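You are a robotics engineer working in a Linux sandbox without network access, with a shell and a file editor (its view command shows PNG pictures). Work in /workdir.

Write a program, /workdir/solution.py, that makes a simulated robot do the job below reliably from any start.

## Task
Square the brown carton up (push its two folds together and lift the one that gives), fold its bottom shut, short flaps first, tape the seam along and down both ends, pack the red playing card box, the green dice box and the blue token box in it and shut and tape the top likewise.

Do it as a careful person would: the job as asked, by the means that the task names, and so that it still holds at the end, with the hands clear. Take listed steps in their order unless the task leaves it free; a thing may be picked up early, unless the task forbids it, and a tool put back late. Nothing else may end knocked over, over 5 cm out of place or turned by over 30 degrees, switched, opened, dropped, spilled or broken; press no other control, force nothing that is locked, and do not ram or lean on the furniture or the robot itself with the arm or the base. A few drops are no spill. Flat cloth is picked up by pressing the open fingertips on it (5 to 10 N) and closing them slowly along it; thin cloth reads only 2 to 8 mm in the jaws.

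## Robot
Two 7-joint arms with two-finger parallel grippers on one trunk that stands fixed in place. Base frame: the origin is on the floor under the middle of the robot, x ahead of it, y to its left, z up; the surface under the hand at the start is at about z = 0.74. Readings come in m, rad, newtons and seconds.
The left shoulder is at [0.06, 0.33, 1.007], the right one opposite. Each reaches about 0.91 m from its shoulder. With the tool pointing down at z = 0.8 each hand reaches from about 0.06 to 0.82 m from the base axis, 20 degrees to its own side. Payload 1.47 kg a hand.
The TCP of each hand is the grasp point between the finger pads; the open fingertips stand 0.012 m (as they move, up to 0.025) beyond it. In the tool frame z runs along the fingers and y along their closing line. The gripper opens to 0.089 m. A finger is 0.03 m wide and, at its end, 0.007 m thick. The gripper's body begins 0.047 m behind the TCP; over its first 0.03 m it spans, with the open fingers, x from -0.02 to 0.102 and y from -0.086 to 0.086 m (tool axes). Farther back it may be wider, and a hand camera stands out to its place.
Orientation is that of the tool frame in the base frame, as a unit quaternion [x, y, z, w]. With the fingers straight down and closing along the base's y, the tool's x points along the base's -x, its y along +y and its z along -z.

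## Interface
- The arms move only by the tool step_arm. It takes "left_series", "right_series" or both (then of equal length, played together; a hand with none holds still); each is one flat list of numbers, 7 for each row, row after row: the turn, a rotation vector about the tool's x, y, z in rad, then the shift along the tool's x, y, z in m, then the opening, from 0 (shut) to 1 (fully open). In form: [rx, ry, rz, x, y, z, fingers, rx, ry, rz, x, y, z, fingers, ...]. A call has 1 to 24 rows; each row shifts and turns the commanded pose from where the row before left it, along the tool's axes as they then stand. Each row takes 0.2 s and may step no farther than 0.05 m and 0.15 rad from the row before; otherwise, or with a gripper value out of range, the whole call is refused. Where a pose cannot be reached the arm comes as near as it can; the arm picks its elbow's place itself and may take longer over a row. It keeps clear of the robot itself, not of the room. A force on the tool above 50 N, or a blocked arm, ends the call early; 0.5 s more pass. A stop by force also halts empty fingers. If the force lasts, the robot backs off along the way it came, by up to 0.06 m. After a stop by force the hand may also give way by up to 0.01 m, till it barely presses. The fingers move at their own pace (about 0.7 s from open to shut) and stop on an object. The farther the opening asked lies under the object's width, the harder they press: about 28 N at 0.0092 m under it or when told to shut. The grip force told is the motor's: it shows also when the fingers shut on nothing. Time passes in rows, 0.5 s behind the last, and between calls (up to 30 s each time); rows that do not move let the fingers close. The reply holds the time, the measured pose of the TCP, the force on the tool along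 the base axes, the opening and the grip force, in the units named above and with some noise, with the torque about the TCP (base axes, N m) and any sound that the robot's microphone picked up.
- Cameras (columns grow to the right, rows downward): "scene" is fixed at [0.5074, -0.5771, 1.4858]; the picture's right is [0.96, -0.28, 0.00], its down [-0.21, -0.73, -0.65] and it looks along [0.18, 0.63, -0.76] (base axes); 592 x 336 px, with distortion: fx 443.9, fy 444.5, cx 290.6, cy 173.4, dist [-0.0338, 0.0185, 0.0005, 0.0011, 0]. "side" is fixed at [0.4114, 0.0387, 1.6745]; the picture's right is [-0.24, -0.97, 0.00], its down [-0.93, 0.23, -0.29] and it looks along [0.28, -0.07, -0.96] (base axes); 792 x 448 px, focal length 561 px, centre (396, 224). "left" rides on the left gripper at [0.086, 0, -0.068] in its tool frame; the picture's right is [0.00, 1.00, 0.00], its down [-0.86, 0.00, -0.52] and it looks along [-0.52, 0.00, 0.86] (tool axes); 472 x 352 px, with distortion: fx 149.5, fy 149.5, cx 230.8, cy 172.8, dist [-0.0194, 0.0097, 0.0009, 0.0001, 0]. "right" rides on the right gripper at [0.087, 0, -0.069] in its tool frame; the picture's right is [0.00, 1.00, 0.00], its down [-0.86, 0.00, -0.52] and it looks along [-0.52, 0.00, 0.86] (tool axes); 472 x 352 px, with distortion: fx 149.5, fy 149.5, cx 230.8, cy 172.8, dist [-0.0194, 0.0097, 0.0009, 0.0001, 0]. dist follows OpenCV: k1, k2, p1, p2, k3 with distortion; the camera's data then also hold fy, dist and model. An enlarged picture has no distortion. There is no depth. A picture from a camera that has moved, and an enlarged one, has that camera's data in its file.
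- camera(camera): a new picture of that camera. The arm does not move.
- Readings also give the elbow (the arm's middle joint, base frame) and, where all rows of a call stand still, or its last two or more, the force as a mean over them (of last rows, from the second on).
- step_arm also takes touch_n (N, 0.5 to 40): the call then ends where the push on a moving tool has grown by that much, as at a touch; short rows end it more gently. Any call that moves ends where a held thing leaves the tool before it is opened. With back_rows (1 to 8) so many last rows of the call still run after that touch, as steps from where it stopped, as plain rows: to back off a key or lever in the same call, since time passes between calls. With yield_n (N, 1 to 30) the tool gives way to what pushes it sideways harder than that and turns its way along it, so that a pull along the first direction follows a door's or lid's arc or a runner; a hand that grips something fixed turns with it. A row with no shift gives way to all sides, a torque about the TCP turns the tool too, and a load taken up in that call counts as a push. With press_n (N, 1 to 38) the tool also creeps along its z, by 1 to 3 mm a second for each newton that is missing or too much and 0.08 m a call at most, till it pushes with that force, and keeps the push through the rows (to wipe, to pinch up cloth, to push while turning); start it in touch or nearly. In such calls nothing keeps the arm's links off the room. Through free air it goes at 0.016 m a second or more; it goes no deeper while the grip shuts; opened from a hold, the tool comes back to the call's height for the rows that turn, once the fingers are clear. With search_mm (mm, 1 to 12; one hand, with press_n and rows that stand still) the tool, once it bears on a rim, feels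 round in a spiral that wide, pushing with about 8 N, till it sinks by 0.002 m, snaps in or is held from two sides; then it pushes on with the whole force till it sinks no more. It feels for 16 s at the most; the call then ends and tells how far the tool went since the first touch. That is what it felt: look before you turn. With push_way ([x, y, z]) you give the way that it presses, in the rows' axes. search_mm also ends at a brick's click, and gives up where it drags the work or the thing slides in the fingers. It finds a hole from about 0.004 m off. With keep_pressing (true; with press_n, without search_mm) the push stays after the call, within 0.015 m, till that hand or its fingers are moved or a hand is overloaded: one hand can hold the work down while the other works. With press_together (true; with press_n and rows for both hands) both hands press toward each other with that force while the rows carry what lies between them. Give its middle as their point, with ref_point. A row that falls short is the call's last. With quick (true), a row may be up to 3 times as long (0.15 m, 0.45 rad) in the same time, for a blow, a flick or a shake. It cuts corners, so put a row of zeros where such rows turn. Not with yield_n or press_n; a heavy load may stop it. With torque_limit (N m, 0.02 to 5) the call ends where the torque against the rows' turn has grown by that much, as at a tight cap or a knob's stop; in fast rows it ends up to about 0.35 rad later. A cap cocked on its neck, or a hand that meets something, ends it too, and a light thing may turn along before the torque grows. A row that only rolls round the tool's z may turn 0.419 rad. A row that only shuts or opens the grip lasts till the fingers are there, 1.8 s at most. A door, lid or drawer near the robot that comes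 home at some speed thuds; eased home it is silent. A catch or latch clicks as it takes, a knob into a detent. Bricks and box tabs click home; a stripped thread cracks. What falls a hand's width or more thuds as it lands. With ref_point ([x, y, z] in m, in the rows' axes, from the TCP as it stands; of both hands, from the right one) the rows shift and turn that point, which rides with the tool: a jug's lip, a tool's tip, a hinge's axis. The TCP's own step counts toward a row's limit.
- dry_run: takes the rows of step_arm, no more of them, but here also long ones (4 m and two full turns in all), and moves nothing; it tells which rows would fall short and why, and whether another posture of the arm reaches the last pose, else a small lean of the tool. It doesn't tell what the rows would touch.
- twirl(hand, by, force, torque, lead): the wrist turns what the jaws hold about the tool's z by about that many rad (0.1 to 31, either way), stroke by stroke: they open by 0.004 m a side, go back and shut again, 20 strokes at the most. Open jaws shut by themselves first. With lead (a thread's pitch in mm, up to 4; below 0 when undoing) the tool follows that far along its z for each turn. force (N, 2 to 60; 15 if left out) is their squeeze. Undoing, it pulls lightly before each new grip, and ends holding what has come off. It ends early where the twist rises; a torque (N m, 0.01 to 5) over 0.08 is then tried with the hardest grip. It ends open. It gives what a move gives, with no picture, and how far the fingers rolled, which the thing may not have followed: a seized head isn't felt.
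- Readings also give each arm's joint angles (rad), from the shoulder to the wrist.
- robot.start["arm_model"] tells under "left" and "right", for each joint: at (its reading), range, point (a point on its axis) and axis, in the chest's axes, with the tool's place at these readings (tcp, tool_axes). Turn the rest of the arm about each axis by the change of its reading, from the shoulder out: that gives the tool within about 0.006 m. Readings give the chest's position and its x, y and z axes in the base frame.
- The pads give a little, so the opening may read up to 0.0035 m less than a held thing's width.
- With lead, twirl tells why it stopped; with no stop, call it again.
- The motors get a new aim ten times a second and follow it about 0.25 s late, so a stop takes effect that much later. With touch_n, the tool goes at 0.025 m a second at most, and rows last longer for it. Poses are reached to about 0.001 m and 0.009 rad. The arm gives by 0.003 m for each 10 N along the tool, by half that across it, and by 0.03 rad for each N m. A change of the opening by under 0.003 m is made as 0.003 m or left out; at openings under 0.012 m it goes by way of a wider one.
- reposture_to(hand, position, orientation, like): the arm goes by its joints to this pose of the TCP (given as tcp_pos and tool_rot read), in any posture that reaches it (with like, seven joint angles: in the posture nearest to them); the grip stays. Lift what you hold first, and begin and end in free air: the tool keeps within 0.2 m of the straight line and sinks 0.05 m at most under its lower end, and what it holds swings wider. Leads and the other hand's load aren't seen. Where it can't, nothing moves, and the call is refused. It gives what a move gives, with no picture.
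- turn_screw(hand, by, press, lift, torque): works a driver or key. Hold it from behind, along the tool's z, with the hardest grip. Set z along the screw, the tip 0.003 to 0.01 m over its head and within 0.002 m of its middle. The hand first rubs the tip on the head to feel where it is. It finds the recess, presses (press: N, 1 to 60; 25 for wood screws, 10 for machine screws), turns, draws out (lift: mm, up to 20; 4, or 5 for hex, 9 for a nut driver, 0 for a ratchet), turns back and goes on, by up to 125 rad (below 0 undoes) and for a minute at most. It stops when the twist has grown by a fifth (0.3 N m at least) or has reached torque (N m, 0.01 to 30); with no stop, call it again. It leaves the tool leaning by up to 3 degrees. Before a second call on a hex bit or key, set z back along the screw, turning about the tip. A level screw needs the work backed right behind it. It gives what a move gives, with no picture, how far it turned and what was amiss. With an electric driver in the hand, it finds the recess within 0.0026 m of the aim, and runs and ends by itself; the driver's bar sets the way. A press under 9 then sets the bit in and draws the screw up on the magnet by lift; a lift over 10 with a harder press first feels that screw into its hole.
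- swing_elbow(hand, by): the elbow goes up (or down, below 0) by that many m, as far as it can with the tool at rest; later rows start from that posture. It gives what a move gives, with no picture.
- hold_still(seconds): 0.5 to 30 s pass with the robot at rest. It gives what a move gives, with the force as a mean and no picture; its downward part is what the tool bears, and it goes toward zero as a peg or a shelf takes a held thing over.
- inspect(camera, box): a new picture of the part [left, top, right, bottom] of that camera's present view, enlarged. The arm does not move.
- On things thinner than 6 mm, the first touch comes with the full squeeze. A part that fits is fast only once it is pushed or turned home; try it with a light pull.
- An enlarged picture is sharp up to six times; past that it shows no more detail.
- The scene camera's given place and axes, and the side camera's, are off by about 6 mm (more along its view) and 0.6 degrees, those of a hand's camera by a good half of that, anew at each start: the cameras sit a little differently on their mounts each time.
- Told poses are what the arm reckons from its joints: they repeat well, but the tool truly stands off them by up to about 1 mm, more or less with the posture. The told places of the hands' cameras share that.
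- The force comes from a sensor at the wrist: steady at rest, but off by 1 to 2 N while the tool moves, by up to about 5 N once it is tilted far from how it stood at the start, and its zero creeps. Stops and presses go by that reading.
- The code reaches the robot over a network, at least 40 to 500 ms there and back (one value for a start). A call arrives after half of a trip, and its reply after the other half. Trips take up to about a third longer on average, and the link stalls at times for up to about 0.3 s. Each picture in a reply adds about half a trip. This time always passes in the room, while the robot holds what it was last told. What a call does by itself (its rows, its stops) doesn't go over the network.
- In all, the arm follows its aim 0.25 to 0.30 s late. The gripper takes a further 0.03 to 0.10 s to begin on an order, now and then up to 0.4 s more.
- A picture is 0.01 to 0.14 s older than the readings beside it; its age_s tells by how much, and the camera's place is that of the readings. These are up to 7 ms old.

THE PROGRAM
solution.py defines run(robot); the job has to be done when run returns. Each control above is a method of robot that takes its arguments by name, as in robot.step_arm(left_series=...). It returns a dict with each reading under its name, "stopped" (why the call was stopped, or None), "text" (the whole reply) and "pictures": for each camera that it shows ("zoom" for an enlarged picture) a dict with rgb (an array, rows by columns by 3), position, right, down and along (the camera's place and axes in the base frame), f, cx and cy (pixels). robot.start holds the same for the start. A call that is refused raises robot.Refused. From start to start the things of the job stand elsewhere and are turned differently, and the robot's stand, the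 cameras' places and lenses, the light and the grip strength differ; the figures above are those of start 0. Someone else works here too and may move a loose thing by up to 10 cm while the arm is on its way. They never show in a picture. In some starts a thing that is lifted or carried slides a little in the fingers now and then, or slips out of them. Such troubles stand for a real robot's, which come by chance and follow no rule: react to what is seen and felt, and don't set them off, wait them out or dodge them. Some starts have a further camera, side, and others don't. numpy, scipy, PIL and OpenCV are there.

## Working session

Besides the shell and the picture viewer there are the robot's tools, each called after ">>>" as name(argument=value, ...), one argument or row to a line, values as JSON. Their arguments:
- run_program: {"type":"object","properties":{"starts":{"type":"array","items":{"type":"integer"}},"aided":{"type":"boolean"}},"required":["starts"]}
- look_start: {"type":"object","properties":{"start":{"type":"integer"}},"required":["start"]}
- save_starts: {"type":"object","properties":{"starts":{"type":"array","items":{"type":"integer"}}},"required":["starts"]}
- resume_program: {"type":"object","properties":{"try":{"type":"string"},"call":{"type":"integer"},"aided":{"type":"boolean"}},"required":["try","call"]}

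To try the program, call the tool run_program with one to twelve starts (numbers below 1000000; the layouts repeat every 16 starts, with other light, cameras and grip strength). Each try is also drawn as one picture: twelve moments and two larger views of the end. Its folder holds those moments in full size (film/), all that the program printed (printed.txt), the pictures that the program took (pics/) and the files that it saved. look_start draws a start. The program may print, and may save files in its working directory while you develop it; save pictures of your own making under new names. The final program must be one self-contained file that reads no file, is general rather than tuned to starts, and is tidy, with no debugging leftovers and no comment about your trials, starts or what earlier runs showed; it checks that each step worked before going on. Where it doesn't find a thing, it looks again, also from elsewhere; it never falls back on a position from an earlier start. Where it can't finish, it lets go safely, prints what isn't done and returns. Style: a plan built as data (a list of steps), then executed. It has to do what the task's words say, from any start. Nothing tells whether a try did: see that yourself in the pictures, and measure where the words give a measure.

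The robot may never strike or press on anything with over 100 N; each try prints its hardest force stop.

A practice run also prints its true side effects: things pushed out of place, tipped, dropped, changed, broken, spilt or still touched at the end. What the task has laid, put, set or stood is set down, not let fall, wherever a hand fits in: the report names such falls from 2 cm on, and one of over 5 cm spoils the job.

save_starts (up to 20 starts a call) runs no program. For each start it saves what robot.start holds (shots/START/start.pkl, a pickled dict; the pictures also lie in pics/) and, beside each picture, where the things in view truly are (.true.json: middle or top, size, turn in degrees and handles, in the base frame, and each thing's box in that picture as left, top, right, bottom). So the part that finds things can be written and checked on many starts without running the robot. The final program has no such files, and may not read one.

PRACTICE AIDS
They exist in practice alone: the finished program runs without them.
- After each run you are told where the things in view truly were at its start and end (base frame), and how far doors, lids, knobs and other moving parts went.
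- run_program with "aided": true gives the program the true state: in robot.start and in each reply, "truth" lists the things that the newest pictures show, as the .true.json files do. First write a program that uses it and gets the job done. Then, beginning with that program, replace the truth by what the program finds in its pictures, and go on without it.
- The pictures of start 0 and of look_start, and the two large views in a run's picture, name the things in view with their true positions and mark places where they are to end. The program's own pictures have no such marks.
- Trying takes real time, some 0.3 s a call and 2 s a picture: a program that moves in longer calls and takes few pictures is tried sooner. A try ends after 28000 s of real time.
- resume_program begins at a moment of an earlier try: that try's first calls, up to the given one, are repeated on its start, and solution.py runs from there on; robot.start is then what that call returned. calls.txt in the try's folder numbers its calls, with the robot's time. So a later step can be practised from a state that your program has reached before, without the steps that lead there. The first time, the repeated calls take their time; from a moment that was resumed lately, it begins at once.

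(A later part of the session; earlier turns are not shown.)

>>> run_program(
  starts=[16,17,18,19,20,21,22,23],
  aided=true,
)

```text
start 16: the program ran to its end; ended at 32 s after 23 calls; force stops 0; side effects: none; picture: runs/039_start16/film.png
truly, at the start (base frame, m): red playing card box middle [0.478, 0.166, 0.75], turned -72.0 degrees; brown carton inside top [0.633, -0.021, 0.813], turned -105.0 degrees; green dice box middle [0.481, 0.071, 0.758], turned -134.0 degrees; blue token box middle [0.679, 0.16, 0.756], turned -164.0 degrees; brown carton back bottom flap middle [0.557, -0.146, 0.751], turned to 0.0 degrees (shut 90.0, open 0.0); brown carton right bottom flap middle [0.553, -0.176, 0.744], turned to -0.0 degrees (shut 90.0, open 0.0); brown carton front bottom flap middle [0.593, -0.01, 0.742], turned to 0.0 degrees (shut 90.0, open 0.0); brown carton back wall middle [0.636, -0.167, 0.751], turned to 178.0 degrees (shut 90.0, open 0.0); brown carton right wall middle [0.628, -0.196, 0.744], turned to 2.0 degrees (shut 90.0, open 0.0); brown carton left bottom flap middle [0.605, 0.018, 0.748], turned to 0.0 degrees (shut 90.0, open 0.0); brown carton left wall middle [0.679, -0.002, 0.748], turned to 2.0 degrees (shut 90.0, open 0.0); brown carton back top flap middle [0.714, -0.188, 0.751], turned to 0.0 degrees (shut 90.0, open 0.0); brown carton right top flap middle [0.703, -0.216, 0.744], turned to -0.0 degrees (shut 90.0, open 0.0); brown carton front top flap middle [0.75, -0.052, 0.742], turned to 0.0 degrees (shut 90.0, open 0.0); brown carton left top flap middle [0.754, -0.022, 0.748], turned to 0.0 degrees (shut 90.0, open 0.0)
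truly, at the end (base frame, m): brown carton middle [0.672, -0.031, 0.742], turned -105.0 degrees; red playing card box middle [0.478, 0.166, 0.75], turned -72.0 degrees; brown carton inside top [0.633, -0.021, 0.813], turned -105.0 degrees; green dice box middle [0.481, 0.071, 0.758], turned -134.0 degrees; blue token box middle [0.679, 0.16, 0.756], turned -164.0 degrees; red tape gun middle [0.665, -0.447, 0.769], turned 30.0 degrees; valve spool middle [0.613, -0.607, 0.764], turned -84.0 degrees; white washer middle [0.695, -0.598, 0.758], turned 96.0 degrees; brown carton left bottom flap middle [0.605, 0.018, 0.748], turned to 0.0 degrees (shut 90.0, open 0.0); faucet lever middle [0.76, -0.591, 0.771], turned -84.0 degrees; valve spool middle [0.619, -0.659, 0.764], turned -84.0 degrees; white washer middle [0.701, -0.65, 0.758], turned 96.0 degrees; brown carton front bottom flap middle [0.593, -0.01, 0.742], turned to 0.0 degrees (shut 90.0, open 0.0); brown carton left wall middle [0.679, -0.002, 0.748], turned to 2.0 degrees (shut 90.0, open 0.0); faucet lever middle [0.765, -0.643, 0.771], turned -84.0 degrees; brown carton left top flap middle [0.754, -0.022, 0.748], turned to 0.0 degrees (shut 90.0, open 0.0)
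truly, parts that move: brown carton back bottom flap turns from 90 (shut) to 0 (open) degrees: 0 at the start, 0 to 0 on the way, 0 at the end; brown carton right bottom flap turns from 90 (shut) to 0 (open) degrees: -0 at the start, -0 to -0 on the way, -0 at the end; brown carton front bottom flap turns from 90 (shut) to 0 (open) degrees: 0 at the start, 0 to 0 on the way, 0 at the end; brown carton back wall turns from 90 (shut) to 0 (open) degrees: 178 at the start, 178 to 178 on the way, 178 at the end; brown carton right wall turns from 90 (shut) to 0 (open) degrees: 2 at the start, 2 to 2 on the way, 2 at the end; brown carton left bottom flap turns from 90 (shut) to 0 (open) degrees: 0 at the start, 0 to 0 on the way, 0 at the end; brown carton left wall turns from 90 (shut) to 0 (open) degrees: 2 at the start, 2 to 2 on the way, 2 at the end; brown carton back top flap turns from 90 (shut) to 0 (open) degrees: 0 at the start, 0 to 0 on the way, 0 at the end
31.8

start 17: the program ran to its end; ended at 29 s after 23 calls; force stops 0; side effects: none; picture: runs/039_start17/film.png
truly, at the start (base frame, m): brown carton middle [0.522, -0.137, 0.742], turned -77.0 degrees; red playing card box middle [0.492, 0.044, 0.75], turned 119.0 degrees; brown carton inside top [0.483, -0.146, 0.813], turned -77.0 degrees; green dice box middle [0.603, 0.045, 0.758], turned -63.0 degrees; blue token box middle [0.717, 0.154, 0.756], turned -128.0 degrees; brown carton back bottom flap middle [0.474, -0.291, 0.751], turned to 0.0 degrees (shut 90.0, open 0.0); brown carton right bottom flap middle [0.485, -0.32, 0.744], turned to -0.0 degrees (shut 90.0, open 0.0); brown carton back wall middle [0.553, -0.273, 0.751], turned to 178.0 degrees (shut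 90.0, open 0.0); brown carton front bottom flap middle [0.442, -0.155, 0.742], turned to 0.0 degrees (shut 90.0, open 0.0); brown carton left bottom flap middle [0.439, -0.125, 0.748], turned to 0.0 degrees (shut 90.0, open 0.0); brown carton right wall middle [0.56, -0.303, 0.744], turned to 2.0 degrees (shut 90.0, open 0.0); brown carton left wall middle [0.515, -0.107, 0.748], turned to 2.0 degrees (shut 90.0, open 0.0); brown carton back top flap middle [0.633, -0.255, 0.751], turned to 0.0 degrees (shut 90.0, open 0.0); brown carton right top flap middle [0.636, -0.285, 0.744], turned to -0.0 degrees (shut 90.0, open 0.0); brown carton front top flap middle [0.601, -0.118, 0.742], turned to 0.0 degrees (shut 90.0, open 0.0); brown carton left top flap middle [0.59, -0.09, 0.748], turned to 0.0 degrees (shut 90.0, open 0.0)
truly, at the end (base frame, m): brown carton middle [0.522, -0.137, 0.742], turned -77.0 degrees; red playing card box middle [0.492, 0.044, 0.75], turned 119.0 degrees; brown carton inside top [0.483, -0.146, 0.813], turned -77.0 degrees; green dice box middle [0.603, 0.045, 0.758], turned -63.0 degrees; blue token box middle [0.717, 0.154, 0.756], turned -128.0 degrees; red tape gun middle [0.602, -0.492, 0.769], turned 10.0 degrees; valve spool middle [0.526, -0.658, 0.764], turned -82.0 degrees; white washer middle [0.607, -0.647, 0.758], turned 98.0 degrees; faucet lever middle [0.672, -0.639, 0.771], turned -82.0 degrees; valve spool middle [0.533, -0.71, 0.764], turned -82.0 degrees; white washer middle [0.614, -0.699, 0.758], turned 98.0 degrees; faucet lever middle [0.679, -0.69, 0.771], turned -82.0 degrees; brown carton right bottom flap middle [0.485, -0.32, 0.744], turned to -0.0 degrees (shut 90.0, open 0.0); brown carton right wall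 middle [0.56, -0.303, 0.744], turned to 2.0 degrees (shut 90.0, open 0.0); brown carton back bottom flap middle [0.474, -0.291, 0.751], turned to 0.0 degrees (shut 90.0, open 0.0); brown carton left top flap middle [0.59, -0.09, 0.748], turned to 0.0 degrees (shut 90.0, open 0.0)
truly, parts that move: brown carton back bottom flap turns from 90 (shut) to 0 (open) degrees: 0 at the start, 0 to 0 on the way, 0 at the end; brown carton right bottom flap turns from 90 (shut) to 0 (open) degrees: -0 at the start, -0 to -0 on the way, -0 at the end; brown carton back wall turns from 90 (shut) to 0 (open) degrees: 178 at the start, 178 to 178 on the way, 178 at the end; brown carton front bottom flap turns from 90 (shut) to 0 (open) degrees: 0 at the start, 0 to 0 on the way, 0 at the end; brown carton left bottom flap turns from 90 (shut) to 0 (open) degrees: 0 at the start, 0 to 0 on the way, 0 at the end; brown carton right wall turns from 90 (shut) to 0 (open) degrees: 2 at the start, 2 to 2 on the way, 2 at the end; brown carton left wall turns from 90 (shut) to 0 (open) degrees: 2 at the start, 2 to 2 on the way, 2 at the end; brown carton back top flap turns from 90 (shut) to 0 (open) degrees: 0 at the start, 0 to 0 on the way, 0 at the end
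29.2

start 18: the program crashed; ended at 24 s after 15 calls; force stops 0; side effects: none; picture: runs/039_start18/film.png
truly, at the start (base frame, m): brown carton middle [0.469, 0.0, 0.742], turned -71.0 degrees; red playing card box middle [0.653, 0.164, 0.75], turned 170.0 degrees; brown carton inside top [0.431, -0.013, 0.813], turned -71.0 degrees; green dice box middle [0.754, 0.114, 0.758], turned 84.0 degrees; blue token box middle [0.436, 0.17, 0.756], turned 110.0 degrees; brown carton left top flap middle [0.532, 0.054, 0.748], turned to 0.0 degrees (shut 90.0, open 0.0); brown carton left wall middle [0.459, 0.029, 0.748], turned to 2.0 degrees (shut 90.0, open 0.0); brown carton front top flap middle [0.545, 0.027, 0.742], turned to 0.0 degrees (shut 90.0, open 0.0); brown carton left bottom flap middle [0.386, 0.003, 0.748], turned to 0.0 degrees (shut 90.0, open 0.0); brown carton back bottom flap middle [0.437, -0.159, 0.751], turned to 0.0 degrees (shut 90.0, open 0.0); brown carton front bottom flap middle [0.392, -0.026, 0.742], turned to 0.0 degrees (shut 90.0, open 0.0); brown carton right bottom flap middle [0.451, -0.186, 0.744], turned to -0.0 degrees (shut 90.0, open 0.0); brown carton back wall middle [0.514, -0.132, 0.751], turned to 178.0 degrees (shut 90.0, open 0.0); brown carton right wall middle [0.524, -0.161, 0.744], turned to 2.0 degrees (shut 90.0, open 0.0); brown carton back top flap middle [0.591, -0.105, 0.751], turned to 0.0 degrees (shut 90.0, open 0.0); brown carton right top flap middle [0.597, -0.135, 0.744], turned to -0.0 degrees (shut 90.0, open 0.0)
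truly, at the end (base frame, m): brown carton middle [0.469, 0.0, 0.742], turned -71.0 degrees; red playing card box middle [0.653, 0.164, 0.75], turned 170.0 degrees; brown carton inside top [0.431, -0.013, 0.813], turned -71.0 degrees; green dice box middle [0.754, 0.114, 0.758], turned 84.0 degrees; blue token box middle [0.436, 0.17, 0.756], turned 110.0 degrees; brown carton left wall middle [0.459, 0.029, 0.748], turned to 2.0 degrees (shut 90.0, open 0.0); brown carton left top flap middle [0.532, 0.054, 0.748], turned to 0.0 degrees (shut 90.0, open 0.0); brown carton front top flap middle [0.545, 0.027, 0.742], turned to 0.0 degrees (shut 90.0, open 0.0); brown carton left bottom flap middle [0.386, 0.003, 0.748], turned to 0.0 degrees (shut 90.0, open 0.0); brown carton front bottom flap middle [0.392, -0.026, 0.742], turned to 0.0 degrees (shut 90.0, open 0.0); brown carton back wall middle [0.514, -0.132, 0.751], turned to 178.0 degrees (shut 90.0, open 0.0); brown carton back top flap middle [0.591, -0.105, 0.751], turned to 0.0 degrees (shut 90.0, open 0.0); valve spool middle [0.644, -0.587, 0.764], turned -80.0 degrees; brown carton back bottom flap middle [0.437, -0.159, 0.751], turned to 0.0 degrees (shut 90.0, open 0.0); brown carton right wall middle [0.524, -0.161, 0.744], turned to 2.0 degrees (shut 90.0, open 0.0); brown carton right top flap middle [0.597, -0.135, 0.744], turned to -0.0 degrees (shut 90.0, open 0.0)
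truly, parts that move: brown carton left top flap turns from 90 (shut) to 0 (open) degrees: 0 at the start, 0 to 0 on the way, 0 at the end; brown carton left wall turns from 90 (shut) to 0 (open) degrees: 2 at the start, 2 to 2 on the way, 2 at the end; brown carton front top flap turns from 90 (shut) to 0 (open) degrees: 0 at the start, 0 to 0 on the way, 0 at the end; brown carton left bottom flap turns from 90 (shut) to 0 (open) degrees: 0 at the start, 0 to 0 on the way, 0 at the end; brown carton back bottom flap turns from 90 (shut) to 0 (open) degrees: 0 at the start, 0 to 0 on the way, 0 at the end; brown carton front bottom flap turns from 90 (shut) to 0 (open) degrees: 0 at the start, 0 to 0 on the way, 0 at the end; brown carton right bottom flap turns from 90 (shut) to 0 (open) degrees: -0 at the start, -0 to -0 on the way, -0 at the end; brown carton back wall turns from 90 (shut) to 0 (open) degrees: 178 at the start, 178 to 178 on the way, 178 at the end
Traceback (most recent call last):
  File "solution.py", line 399, in run
    T=TRUTH['red tape gun']; g=Place(*T['centre'][:2],T['yaw'])
      ~~~~~^^^^^^^^^^^^^^^^
KeyError: 'red tape gun'

start 19: the program crashed; ended at 14 s after 6 calls; force stops 0; side effects: none; picture: runs/039_start19/film.png
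truly, at the start (base frame, m): brown carton middle [0.447, -0.315, 0.742], turned -99.0 degrees; red playing card box middle [0.49, -0.076, 0.75], turned -160.0 degrees; brown carton inside top [0.408, -0.308, 0.813], turned -99.0 degrees; green dice box middle [0.712, -0.181, 0.758], turned 62.0 degrees; blue token box middle [0.642, -0.091, 0.756], turned -127.0 degrees; brown carton back bottom flap middle [0.344, -0.439, 0.751], turned to 0.0 degrees (shut 90.0, open 0.0); brown carton back wall middle [0.424, -0.453, 0.751], turned to 178.0 degrees (shut 90.0, open 0.0); brown carton back top flap middle [0.505, -0.466, 0.751], turned to 0.0 degrees (shut 90.0, open 0.0); brown carton front bottom flap middle [0.367, -0.301, 0.742], turned to 0.0 degrees (shut 90.0, open 0.0); brown carton left bottom flap middle [0.376, -0.272, 0.748], turned to 0.0 degrees (shut 90.0, open 0.0); brown carton left wall middle [0.452, -0.285, 0.748], turned to 2.0 degrees (shut 90.0, open 0.0); brown carton front top flap middle [0.528, -0.328, 0.742], turned to 0.0 degrees (shut 90.0, open 0.0); red tape gun middle [0.505, -0.681, 0.769], turned -8.0 degrees; brown carton left top flap middle [0.529, -0.297, 0.748], turned to 0.0 degrees (shut 90.0, open 0.0); valve spool middle [0.307, -0.804, 0.764], turned -104.0 degrees; white washer middle [0.387, -0.824, 0.758], turned 76.0 degrees
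truly, at the end (base frame, m): brown carton middle [0.447, -0.315, 0.742], turned -99.0 degrees; red playing card box middle [0.49, -0.076, 0.75], turned -160.0 degrees; brown carton inside top [0.408, -0.308, 0.813], turned -99.0 degrees; green dice box middle [0.712, -0.181, 0.758], turned 62.0 degrees; blue token box middle [0.642, -0.091, 0.756], turned -127.0 degrees; brown carton back wall middle [0.424, -0.453, 0.751], turned to 178.0 degrees (shut 90.0, open 0.0); brown carton back top flap middle [0.505, -0.466, 0.751], turned to 0.0 degrees (shut 90.0, open 0.0); brown carton back bottom flap middle [0.344, -0.439, 0.751], turned to 0.0 degrees (shut 90.0, open 0.0); brown carton left wall middle [0.452, -0.285, 0.748], turned to 2.0 degrees (shut 90.0, open 0.0); brown carton left bottom flap middle [0.376, -0.272, 0.748], turned to 0.0 degrees (shut 90.0, open 0.0); brown carton left top flap middle [0.529, -0.297, 0.748], turned to 0.0 degrees (shut 90.0, open 0.0); red tape gun middle [0.505, -0.681, 0.769], turned -8.0 degrees; brown carton front bottom flap middle [0.367, -0.301, 0.742], turned to 0.0 degrees (shut 90.0, open 0.0); brown carton front top flap middle [0.528, -0.328, 0.742], turned to 0.0 degrees (shut 90.0, open 0.0); faucet lever middle [0.45, -0.841, 0.771], turned -104.0 degrees; valve spool middle [0.307, -0.804, 0.764], turned -104.0 degrees
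truly, parts that move: brown carton back bottom flap turns from 90 (shut) to 0 (open) degrees: 0 at the start, 0 to 0 on the way, 0 at the end; brown carton back wall turns from 90 (shut) to 0 (open) degrees: 178 at the start, 178 to 178 on the way, 178 at the end; brown carton back top flap turns from 90 (shut) to 0 (open) degrees: 0 at the start, 0 to 0 on the way, 0 at the end; brown carton front bottom flap turns from 90 (shut) to 0 (open) degrees: 0 at the start, 0 to 0 on the way, 0 at the end; brown carton left bottom flap turns from 90 (shut) to 0 (open) degrees: 0 at the start, 0 to 0 on the way, 0 at the end; brown carton left wall turns from 90 (shut) to 0 (open) degrees: 2 at the start, 2 to 2 on the way, 2 at the end; brown carton front top flap turns from 90 (shut) to 0 (open) degrees: 0 at the start, 0 to 0 on the way, 0 at the end; brown carton left top flap turns from 90 (shut) to 0 (open) degrees: 0 at the start, 0 to 0 on the way, 0 at the end
    TEXT 6 left hand out of reach, approached as far as the arm can: row 7 (row 7: joint 7 at its end (1 is at the shoulder); short by 0.036 m and 0.087 rad)
Traceback (most recent call last):
  File "solution.py", line 395, in run
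    rig.move(**{h:Pose(m-SIDE[h]*d*Y+z*Z,tool_axes(-Z,heading(-SIDE[h]*(90+turn))),1.0) for h in HANDS})
    ~~~~~~~~^^^^^^^^^^^^^^^^^^^^^^^^^^^^^^^^^^^^^^^^^^^^^^^^^^^^^^^^^^^^^^^^^^^^^^^^^^^^^^^^^^^^^^^^^^^^
  File "solution.py", line 286, in move
    return self.play({hand: path[1:] + path[-1:] * rest for hand, path in paths.items()}, touch)
           ~~~~~~~~~^^^^^^^^^^^^^^^^^^^^^^^^^^^^^^^^^^^^^^^^^^^^^^^^^^^^^^^^^^^^^^^^^^^^^^^^^^^^
  File "solution.py", line 302, in play
    raise Failure("a hand cannot reach its place")
<run_path>.Failure: a hand cannot reach its place

start 20: the program ran to its end; ended at 42 s after 23 calls; force stops 0; side effects: none; picture: runs/039_start20/film.png
truly, at the start (base frame, m): brown carton middle [0.502, -0.102, 0.742], turned -89.0 degrees; red playing card box middle [0.506, 0.102, 0.75], turned -150.0 degrees; brown carton inside top [0.462, -0.102, 0.813], turned -89.0 degrees; green dice box middle [0.649, 0.081, 0.758], turned -76.0 degrees; blue token box middle [0.764, 0.019, 0.756], turned -145.0 degrees; brown carton back wall middle [0.503, -0.242, 0.751], turned to 178.0 degrees (shut 90.0, open 0.0); brown carton back bottom flap middle [0.422, -0.243, 0.751], turned to 0.0 degrees (shut 90.0, open 0.0); brown carton back top flap middle [0.585, -0.241, 0.751], turned to 0.0 degrees (shut 90.0, open 0.0); red tape gun middle [0.535, -0.432, 0.769], turned 11.0 degrees; brown carton front bottom flap middle [0.42, -0.103, 0.742], turned to 0.0 degrees (shut 90.0, open 0.0); brown carton left wall middle [0.501, -0.072, 0.748], turned to 2.0 degrees (shut 90.0, open 0.0); brown carton front top flap middle [0.583, -0.101, 0.742], turned to 0.0 degrees (shut 90.0, open 0.0); brown carton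 left bottom flap middle [0.424, -0.073, 0.748], turned to 0.0 degrees (shut 90.0, open 0.0); brown carton left top flap middle [0.579, -0.071, 0.748], turned to 0.0 degrees (shut 90.0, open 0.0); leaflet middle [0.818, -0.299, 0.873], turned -88.0 degrees; valve spool middle [0.498, -0.665, 0.764], turned -89.0 degrees
truly, at the end (base frame, m): brown carton middle [0.502, -0.102, 0.742], turned -89.0 degrees; red playing card box middle [0.506, 0.102, 0.75], turned -150.0 degrees; brown carton inside top [0.462, -0.102, 0.813], turned -89.0 degrees; green dice box middle [0.649, 0.081, 0.758], turned -76.0 degrees; blue token box middle [0.764, 0.019, 0.756], turned -145.0 degrees; red tape gun middle [0.535, -0.432, 0.769], turned 11.0 degrees; brown carton left top flap middle [0.579, -0.071, 0.748], turned to 0.0 degrees (shut 90.0, open 0.0); brown carton left wall middle [0.501, -0.072, 0.748], turned to 2.0 degrees (shut 90.0, open 0.0); brown carton front top flap middle [0.583, -0.101, 0.742], turned to 0.0 degrees (shut 90.0, open 0.0); brown carton left bottom flap middle [0.424, -0.073, 0.748], turned to 0.0 degrees (shut 90.0, open 0.0); brown carton right wall middle [0.504, -0.272, 0.744], turned to 2.0 degrees (shut 90.0, open 0.0); valve spool middle [0.498, -0.665, 0.764], turned -89.0 degrees; brown carton right bottom flap middle [0.426, -0.273, 0.744], turned to -0.0 degrees (shut 90.0, open 0.0); brown carton front bottom flap middle [0.42, -0.103, 0.742], turned to 0.0 degrees (shut 90.0, open 0.0); brown carton right top flap middle [0.581, -0.271, 0.744], turned to -0.0 degrees (shut 90.0, open 0.0); brown carton back wall middle [0.503, -0.242, 0.751], turned to 178.0 degrees (shut 90.0, open 0.0)
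truly, parts that move: brown carton back wall turns from 90 (shut) to 0 (open) degrees: 178 at the start, 178 to 178 on the way, 178 at the end; brown carton back bottom flap turns from 90 (shut) to 0 (open) degrees: 0 at the start, 0 to 0 on the way, 0 at the end; brown carton back top flap turns from 90 (shut) to 0 (open) degrees: 0 at the start, 0 to 0 on the way, 0 at the end; brown carton front bottom flap turns from 90 (shut) to 0 (open) degrees: 0 at the start, 0 to 0 on the way, 0 at the end; brown carton left wall turns from 90 (shut) to 0 (open) degrees: 2 at the start, 2 to 2 on the way, 2 at the end; brown carton front top flap turns from 90 (shut) to 0 (open) degrees: 0 at the start, 0 to 0 on the way, 0 at the end; brown carton left bottom flap turns from 90 (shut) to 0 (open) degrees: 0 at the start, 0 to 0 on the way, 0 at the end; brown carton left top flap turns from 90 (shut) to 0 (open) degrees: 0 at the start, 0 to 0 on the way, 0 at the end
40.9

start 21: the program crashed; ended at 14 s after 6 calls; force stops 0; side effects: none; picture: runs/039_start21/film.png
truly, at the start (base frame, m): red playing card box middle [0.519, -0.109, 0.75], turned -139.0 degrees; brown carton inside top [0.5, -0.324, 0.813], turned -139.0 degrees; green dice box middle [0.617, -0.168, 0.758], turned 142.0 degrees; blue token box middle [0.71, -0.186, 0.756], turned 94.0 degrees; brown carton back wall middle [0.421, -0.446, 0.751], turned to 178.0 degrees (shut 90.0, open 0.0); brown carton back top flap middle [0.474, -0.507, 0.751], turned to 0.0 degrees (shut 90.0, open 0.0); brown carton right wall middle [0.398, -0.466, 0.744], turned to 2.0 degrees (shut 90.0, open 0.0); brown carton right top flap middle [0.449, -0.524, 0.744], turned to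 -0.0 degrees (shut 90.0, open 0.0); brown carton back bottom flap middle [0.367, -0.385, 0.751], turned to 0.0 degrees (shut 90.0, open 0.0); brown carton right bottom flap middle [0.347, -0.408, 0.744], turned to -0.0 degrees (shut 90.0, open 0.0); brown carton front top flap middle [0.58, -0.416, 0.742], turned to 0.0 degrees (shut 90.0, open 0.0); brown carton left wall middle [0.549, -0.334, 0.748], turned to 2.0 degrees (shut 90.0, open 0.0); brown carton left top flap middle [0.6, -0.393, 0.748], turned to 0.0 degrees (shut 90.0, open 0.0); brown carton front bottom flap middle [0.473, -0.293, 0.742], turned to 0.0 degrees (shut 90.0, open 0.0); red tape gun middle [0.488, -0.652, 0.769], turned 1.0 degrees; brown carton left bottom flap middle [0.498, -0.276, 0.748], turned to 0.0 degrees (shut 90.0, open 0.0)
truly, at the end (base frame, m): red playing card box middle [0.519, -0.109, 0.75], turned -139.0 degrees; brown carton inside top [0.5, -0.324, 0.813], turned -139.0 degrees; green dice box middle [0.617, -0.168, 0.758], turned 142.0 degrees; blue token box middle [0.71, -0.186, 0.756], turned 94.0 degrees; brown carton back top flap middle [0.474, -0.507, 0.751], turned to 0.0 degrees (shut 90.0, open 0.0); brown carton right top flap middle [0.449, -0.524, 0.744], turned to -0.0 degrees (shut 90.0, open 0.0); brown carton back wall middle [0.421, -0.446, 0.751], turned to 178.0 degrees (shut 90.0, open 0.0); red tape gun middle [0.488, -0.652, 0.769], turned 1.0 degrees; brown carton right wall middle [0.398, -0.466, 0.744], turned to 2.0 degrees (shut 90.0, open 0.0); brown carton left bottom flap middle [0.498, -0.276, 0.748], turned to 0.0 degrees (shut 90.0, open 0.0); brown carton front bottom flap middle [0.473, -0.293, 0.742], turned to 0.0 degrees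 (shut 90.0, open 0.0); brown carton front top flap middle [0.58, -0.416, 0.742], turned to 0.0 degrees (shut 90.0, open 0.0); brown carton back bottom flap middle [0.367, -0.385, 0.751], turned to 0.0 degrees (shut 90.0, open 0.0); brown carton left top flap middle [0.6, -0.393, 0.748], turned to 0.0 degrees (shut 90.0, open 0.0); brown carton right bottom flap middle [0.347, -0.408, 0.744], turned to -0.0 degrees (shut 90.0, open 0.0); brown carton left wall middle [0.549, -0.334, 0.748], turned to 2.0 degrees (shut 90.0, open 0.0)
truly, parts that move: brown carton back wall turns from 90 (shut) to 0 (open) degrees: 178 at the start, 178 to 178 on the way, 178 at the end; brown carton back top flap turns from 90 (shut) to 0 (open) degrees: 0 at the start, 0 to 0 on the way, 0 at the end; brown carton right wall turns from 90 (shut) to 0 (open) degrees: 2 at the start, 2 to 2 on the way, 2 at the end; brown carton right top flap turns from 90 (shut) to 0 (open) degrees: -0 at the start, -0 to -0 on the way, -0 at the end; brown carton back bottom flap turns from 90 (shut) to 0 (open) degrees: 0 at the start, 0 to 0 on the way, 0 at the end; brown carton right bottom flap turns from 90 (shut) to 0 (open) degrees: -0 at the start, -0 to -0 on the way, -0 at the end; brown carton front top flap turns from 90 (shut) to 0 (open) degrees: 0 at the start, 0 to 0 on the way, 0 at the end; brown carton left wall turns from 90 (shut) to 0 (open) degrees: 2 at the start, 2 to 2 on the way, 2 at the end
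    TEXT 6 left hand out of reach, approached as far as the arm can: row 5 (row 5: the arm is stretched; short by 0.008 m and 0.017 rad)
Traceback (most recent call last):
  File "solution.py", line 395, in run
    rig.move(**{h:Pose(m-SIDE[h]*d*Y+z*Z,tool_axes(-Z,heading(-SIDE[h]*(90+turn))),1.0) for h in HANDS})
    ~~~~~~~~^^^^^^^^^^^^^^^^^^^^^^^^^^^^^^^^^^^^^^^^^^^^^^^^^^^^^^^^^^^^^^^^^^^^^^^^^^^^^^^^^^^^^^^^^^^^
  File "solution.py", line 286, in move
    return self.play({hand: path[1:] + path[-1:] * rest for hand, path in paths.items()}, touch)
           ~~~~~~~~~^^^^^^^^^^^^^^^^^^^^^^^^^^^^^^^^^^^^^^^^^^^^^^^^^^^^^^^^^^^^^^^^^^^^^^^^^^^^
  File "solution.py", line 302, in play
    raise Failure("a hand cannot reach its place")
<run_path>.Failure: a hand cannot reach its place

start 22: the program crashed; ended at 15 s after 6 calls; force stops 0; side effects: none; picture: runs/039_start22/film.png
truly, at the start (base frame, m): brown carton middle [0.464, -0.304, 0.742], turned -119.0 degrees; red playing card box middle [0.38, -0.046, 0.75], turned -79.0 degrees; brown carton inside top [0.429, -0.285, 0.813], turned -119.0 degrees; green dice box middle [0.524, -0.08, 0.758], turned -114.0 degrees; blue token box middle [0.695, -0.055, 0.756], turned 115.0 degrees; brown carton back top flap middle [0.468, -0.466, 0.751], turned to 0.0 degrees (shut 90.0, open 0.0); brown carton right top flap middle [0.45, -0.491, 0.744], turned to -0.0 degrees (shut 90.0, open 0.0); brown carton back wall middle [0.397, -0.427, 0.751], turned to 178.0 degrees (shut 90.0, open 0.0); brown carton right wall middle [0.382, -0.454, 0.744], turned to 2.0 degrees (shut 90.0, open 0.0); red tape gun middle [0.53, -0.634, 0.769], turned 13.0 degrees; brown carton back bottom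 flap middle [0.325, -0.388, 0.751], turned to 0.0 degrees (shut 90.0, open 0.0); brown carton right bottom flap middle [0.314, -0.416, 0.744], turned to -0.0 degrees (shut 90.0, open 0.0); brown carton front top flap middle [0.535, -0.343, 0.742], turned to 0.0 degrees (shut 90.0, open 0.0); brown carton left top flap middle [0.546, -0.315, 0.748], turned to 0.0 degrees (shut 90.0, open 0.0); brown carton left bottom flap middle [0.411, -0.241, 0.748], turned to 0.0 degrees (shut 90.0, open 0.0); brown carton left wall middle [0.478, -0.278, 0.748], turned to 2.0 degrees (shut 90.0, open 0.0)
truly, at the end (base frame, m): brown carton middle [0.464, -0.304, 0.742], turned -119.0 degrees; red playing card box middle [0.38, -0.046, 0.75], turned -79.0 degrees; brown carton inside top [0.429, -0.285, 0.813], turned -119.0 degrees; green dice box middle [0.524, -0.08, 0.758], turned -114.0 degrees; blue token box middle [0.695, -0.055, 0.756], turned 115.0 degrees; brown carton back top flap middle [0.468, -0.466, 0.751], turned to 0.0 degrees (shut 90.0, open 0.0); brown carton right top flap middle [0.45, -0.491, 0.744], turned to -0.0 degrees (shut 90.0, open 0.0); brown carton back wall middle [0.397, -0.427, 0.751], turned to 178.0 degrees (shut 90.0, open 0.0); brown carton left bottom flap middle [0.411, -0.241, 0.748], turned to 0.0 degrees (shut 90.0, open 0.0); brown carton right wall middle [0.382, -0.454, 0.744], turned to 2.0 degrees (shut 90.0, open 0.0); brown carton left wall middle [0.478, -0.278, 0.748], turned to 2.0 degrees (shut 90.0, open 0.0); brown carton front bottom flap middle [0.393, -0.265, 0.742], turned to 0.0 degrees (shut 90.0, open 0.0); red tape gun middle [0.53, -0.634, 0.769], turned 13.0 degrees; brown carton back bottom flap middle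 [0.325, -0.388, 0.751], turned to 0.0 degrees (shut 90.0, open 0.0); brown carton right bottom flap middle [0.314, -0.416, 0.744], turned to -0.0 degrees (shut 90.0, open 0.0); brown carton left top flap middle [0.546, -0.315, 0.748], turned to 0.0 degrees (shut 90.0, open 0.0)
truly, parts that move: brown carton back top flap turns from 90 (shut) to 0 (open) degrees: 0 at the start, 0 to 0 on the way, 0 at the end; brown carton right top flap turns from 90 (shut) to 0 (open) degrees: -0 at the start, -0 to -0 on the way, -0 at the end; brown carton back wall turns from 90 (shut) to 0 (open) degrees: 178 at the start, 178 to 178 on the way, 178 at the end; brown carton right wall turns from 90 (shut) to 0 (open) degrees: 2 at the start, 2 to 2 on the way, 2 at the end; brown carton back bottom flap turns from 90 (shut) to 0 (open) degrees: 0 at the start, 0 to 0 on the way, 0 at the end; brown carton right bottom flap turns from 90 (shut) to 0 (open) degrees: -0 at the start, -0 to -0 on the way, -0 at the end; brown carton front top flap turns from 90 (shut) to 0 (open) degrees: 0 at the start, 0 to 0 on the way, 0 at the end; brown carton left top flap turns from 90 (shut) to 0 (open) degrees: 0 at the start, 0 to 0 on the way, 0 at the end
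    TEXT 6 left hand out of reach, approached as far as the arm can: row 6 (row 6: joint 7 at its end (1 is at the shoulder); short by 0.005 m and 0.017 rad)
Traceback (most recent call last):
  File "solution.py", line 395, in run
    rig.move(**{h:Pose(m-SIDE[h]*d*Y+z*Z,tool_axes(-Z,heading(-SIDE[h]*(90+turn))),1.0) for h in HANDS})
    ~~~~~~~~^^^^^^^^^^^^^^^^^^^^^^^^^^^^^^^^^^^^^^^^^^^^^^^^^^^^^^^^^^^^^^^^^^^^^^^^^^^^^^^^^^^^^^^^^^^^
  File "solution.py", line 286, in move
    return self.play({hand: path[1:] + path[-1:] * rest for hand, path in paths.items()}, touch)
           ~~~~~~~~~^^^^^^^^^^^^^^^^^^^^^^^^^^^^^^^^^^^^^^^^^^^^^^^^^^^^^^^^^^^^^^^^^^^^^^^^^^^^
  File "solution.py", line 302, in play
    raise Failure("a hand cannot reach its place")
<run_path>.Failure: a hand cannot reach its place

start 23: the program crashed; ended at 14 s after 6 calls; force stops 0; side effects: none; picture: runs/039_start23/film.png
truly, at the start (base frame, m): brown carton middle [0.555, -0.326, 0.742], turned -104.0 degrees; red playing card box middle [0.376, -0.234, 0.75], turned 163.0 degrees; brown carton inside top [0.517, -0.316, 0.813], turned -104.0 degrees; green dice box middle [0.509, -0.161, 0.758], turned 175.0 degrees; blue token box middle [0.622, -0.101, 0.756], turned -142.0 degrees; brown carton back bottom flap middle [0.441, -0.441, 0.751], turned to 0.0 degrees (shut 90.0, open 0.0); brown carton back wall middle [0.52, -0.462, 0.751], turned to 178.0 degrees (shut 90.0, open 0.0); brown carton front bottom flap middle [0.476, -0.306, 0.742], turned to 0.0 degrees (shut 90.0, open 0.0); brown carton left bottom flap middle [0.487, -0.278, 0.748], turned to 0.0 degrees (shut 90.0, open 0.0); red tape gun middle [0.401, -0.65, 0.769], turned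 0.0 degrees; brown carton left wall middle [0.562, -0.297, 0.748], turned to 2.0 degrees (shut 90.0, open 0.0); brown carton back top flap middle [0.599, -0.482, 0.751], turned to 0.0 degrees (shut 90.0, open 0.0); brown carton front top flap middle [0.634, -0.346, 0.742], turned to 0.0 degrees (shut 90.0, open 0.0); brown carton left top flap middle [0.637, -0.316, 0.748], turned to 0.0 degrees (shut 90.0, open 0.0)
truly, at the end (base frame, m): brown carton middle [0.555, -0.326, 0.742], turned -104.0 degrees; red playing card box middle [0.376, -0.234, 0.75], turned 163.0 degrees; brown carton inside top [0.517, -0.316, 0.813], turned -104.0 degrees; green dice box middle [0.509, -0.161, 0.758], turned 175.0 degrees; blue token box middle [0.622, -0.101, 0.756], turned -142.0 degrees; brown carton back wall middle [0.52, -0.462, 0.751], turned to 178.0 degrees (shut 90.0, open 0.0); brown carton back top flap middle [0.599, -0.482, 0.751], turned to 0.0 degrees (shut 90.0, open 0.0); brown carton back bottom flap middle [0.441, -0.441, 0.751], turned to 0.0 degrees (shut 90.0, open 0.0); red tape gun middle [0.401, -0.65, 0.769], turned 0.0 degrees; leaflet middle [0.771, -0.557, 0.873], turned -101.0 degrees; brown carton left bottom flap middle [0.487, -0.278, 0.748], turned to 0.0 degrees (shut 90.0, open 0.0); brown carton left wall middle [0.562, -0.297, 0.748], turned to 2.0 degrees (shut 90.0, open 0.0); brown carton front top flap middle [0.634, -0.346, 0.742], turned to 0.0 degrees (shut 90.0, open 0.0); brown carton front bottom flap middle [0.476, -0.306, 0.742], turned to 0.0 degrees (shut 90.0, open 0.0); brown carton left top flap middle [0.637, -0.316, 0.748], turned to 0.0 degrees (shut 90.0, open 0.0)
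truly, parts that move: brown carton back bottom flap turns from 90 (shut) to 0 (open) degrees: 0 at the start, 0 to 0 on the way, 0 at the end; brown carton back wall turns from 90 (shut) to 0 (open) degrees: 178 at the start, 178 to 178 on the way, 178 at the end; brown carton front bottom flap turns from 90 (shut) to 0 (open) degrees: 0 at the start, 0 to 0 on the way, 0 at the end; brown carton left bottom flap turns from 90 (shut) to 0 (open) degrees: 0 at the start, 0 to 0 on the way, 0 at the end; brown carton left wall turns from 90 (shut) to 0 (open) degrees: 2 at the start, 2 to 2 on the way, 2 at the end; brown carton back top flap turns from 90 (shut) to 0 (open) degrees: 0 at the start, 0 to 0 on the way, 0 at the end; brown carton front top flap turns from 90 (shut) to 0 (open) degrees: 0 at the start, 0 to 0 on the way, 0 at the end; brown carton left top flap turns from 90 (shut) to 0 (open) degrees: 0 at the start, 0 to 0 on the way, 0 at the end
    TEXT 6 left hand out of reach, approached as far as the arm can: row 5 (row 5: the arm is stretched; short by 0.038 m and 0.087 rad)
Traceback (most recent call last):
  File "solution.py", line 395, in run
    rig.move(**{h:Pose(m-SIDE[h]*d*Y+z*Z,tool_axes(-Z,heading(-SIDE[h]*(90+turn))),1.0) for h in HANDS})
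    ~~~~~~~~^^^^^^^^^^^^^^^^^^^^^^^^^^^^^^^^^^^^^^^^^^^^^^^^^^^^^^^^^^^^^^^^^^^^^^^^^^^^^^^^^^^^^^^^^^^^
  File "solution.py", line 286, in move
    return self.play({hand: path[1:] + path[-1:] * rest for hand, path in paths.items()}, touch)
           ~~~~~~~~~^^^^^^^^^^^^^^^^^^^^^^^^^^^^^^^^^^^^^^^^^^^^^^^^^^^^^^^^^^^^^^^^^^^^^^^^^^^^
  File "solution.py", line 302, in play
    raise Failure("a hand cannot reach its place")
<run_path>.Failure: a hand cannot reach its place
```

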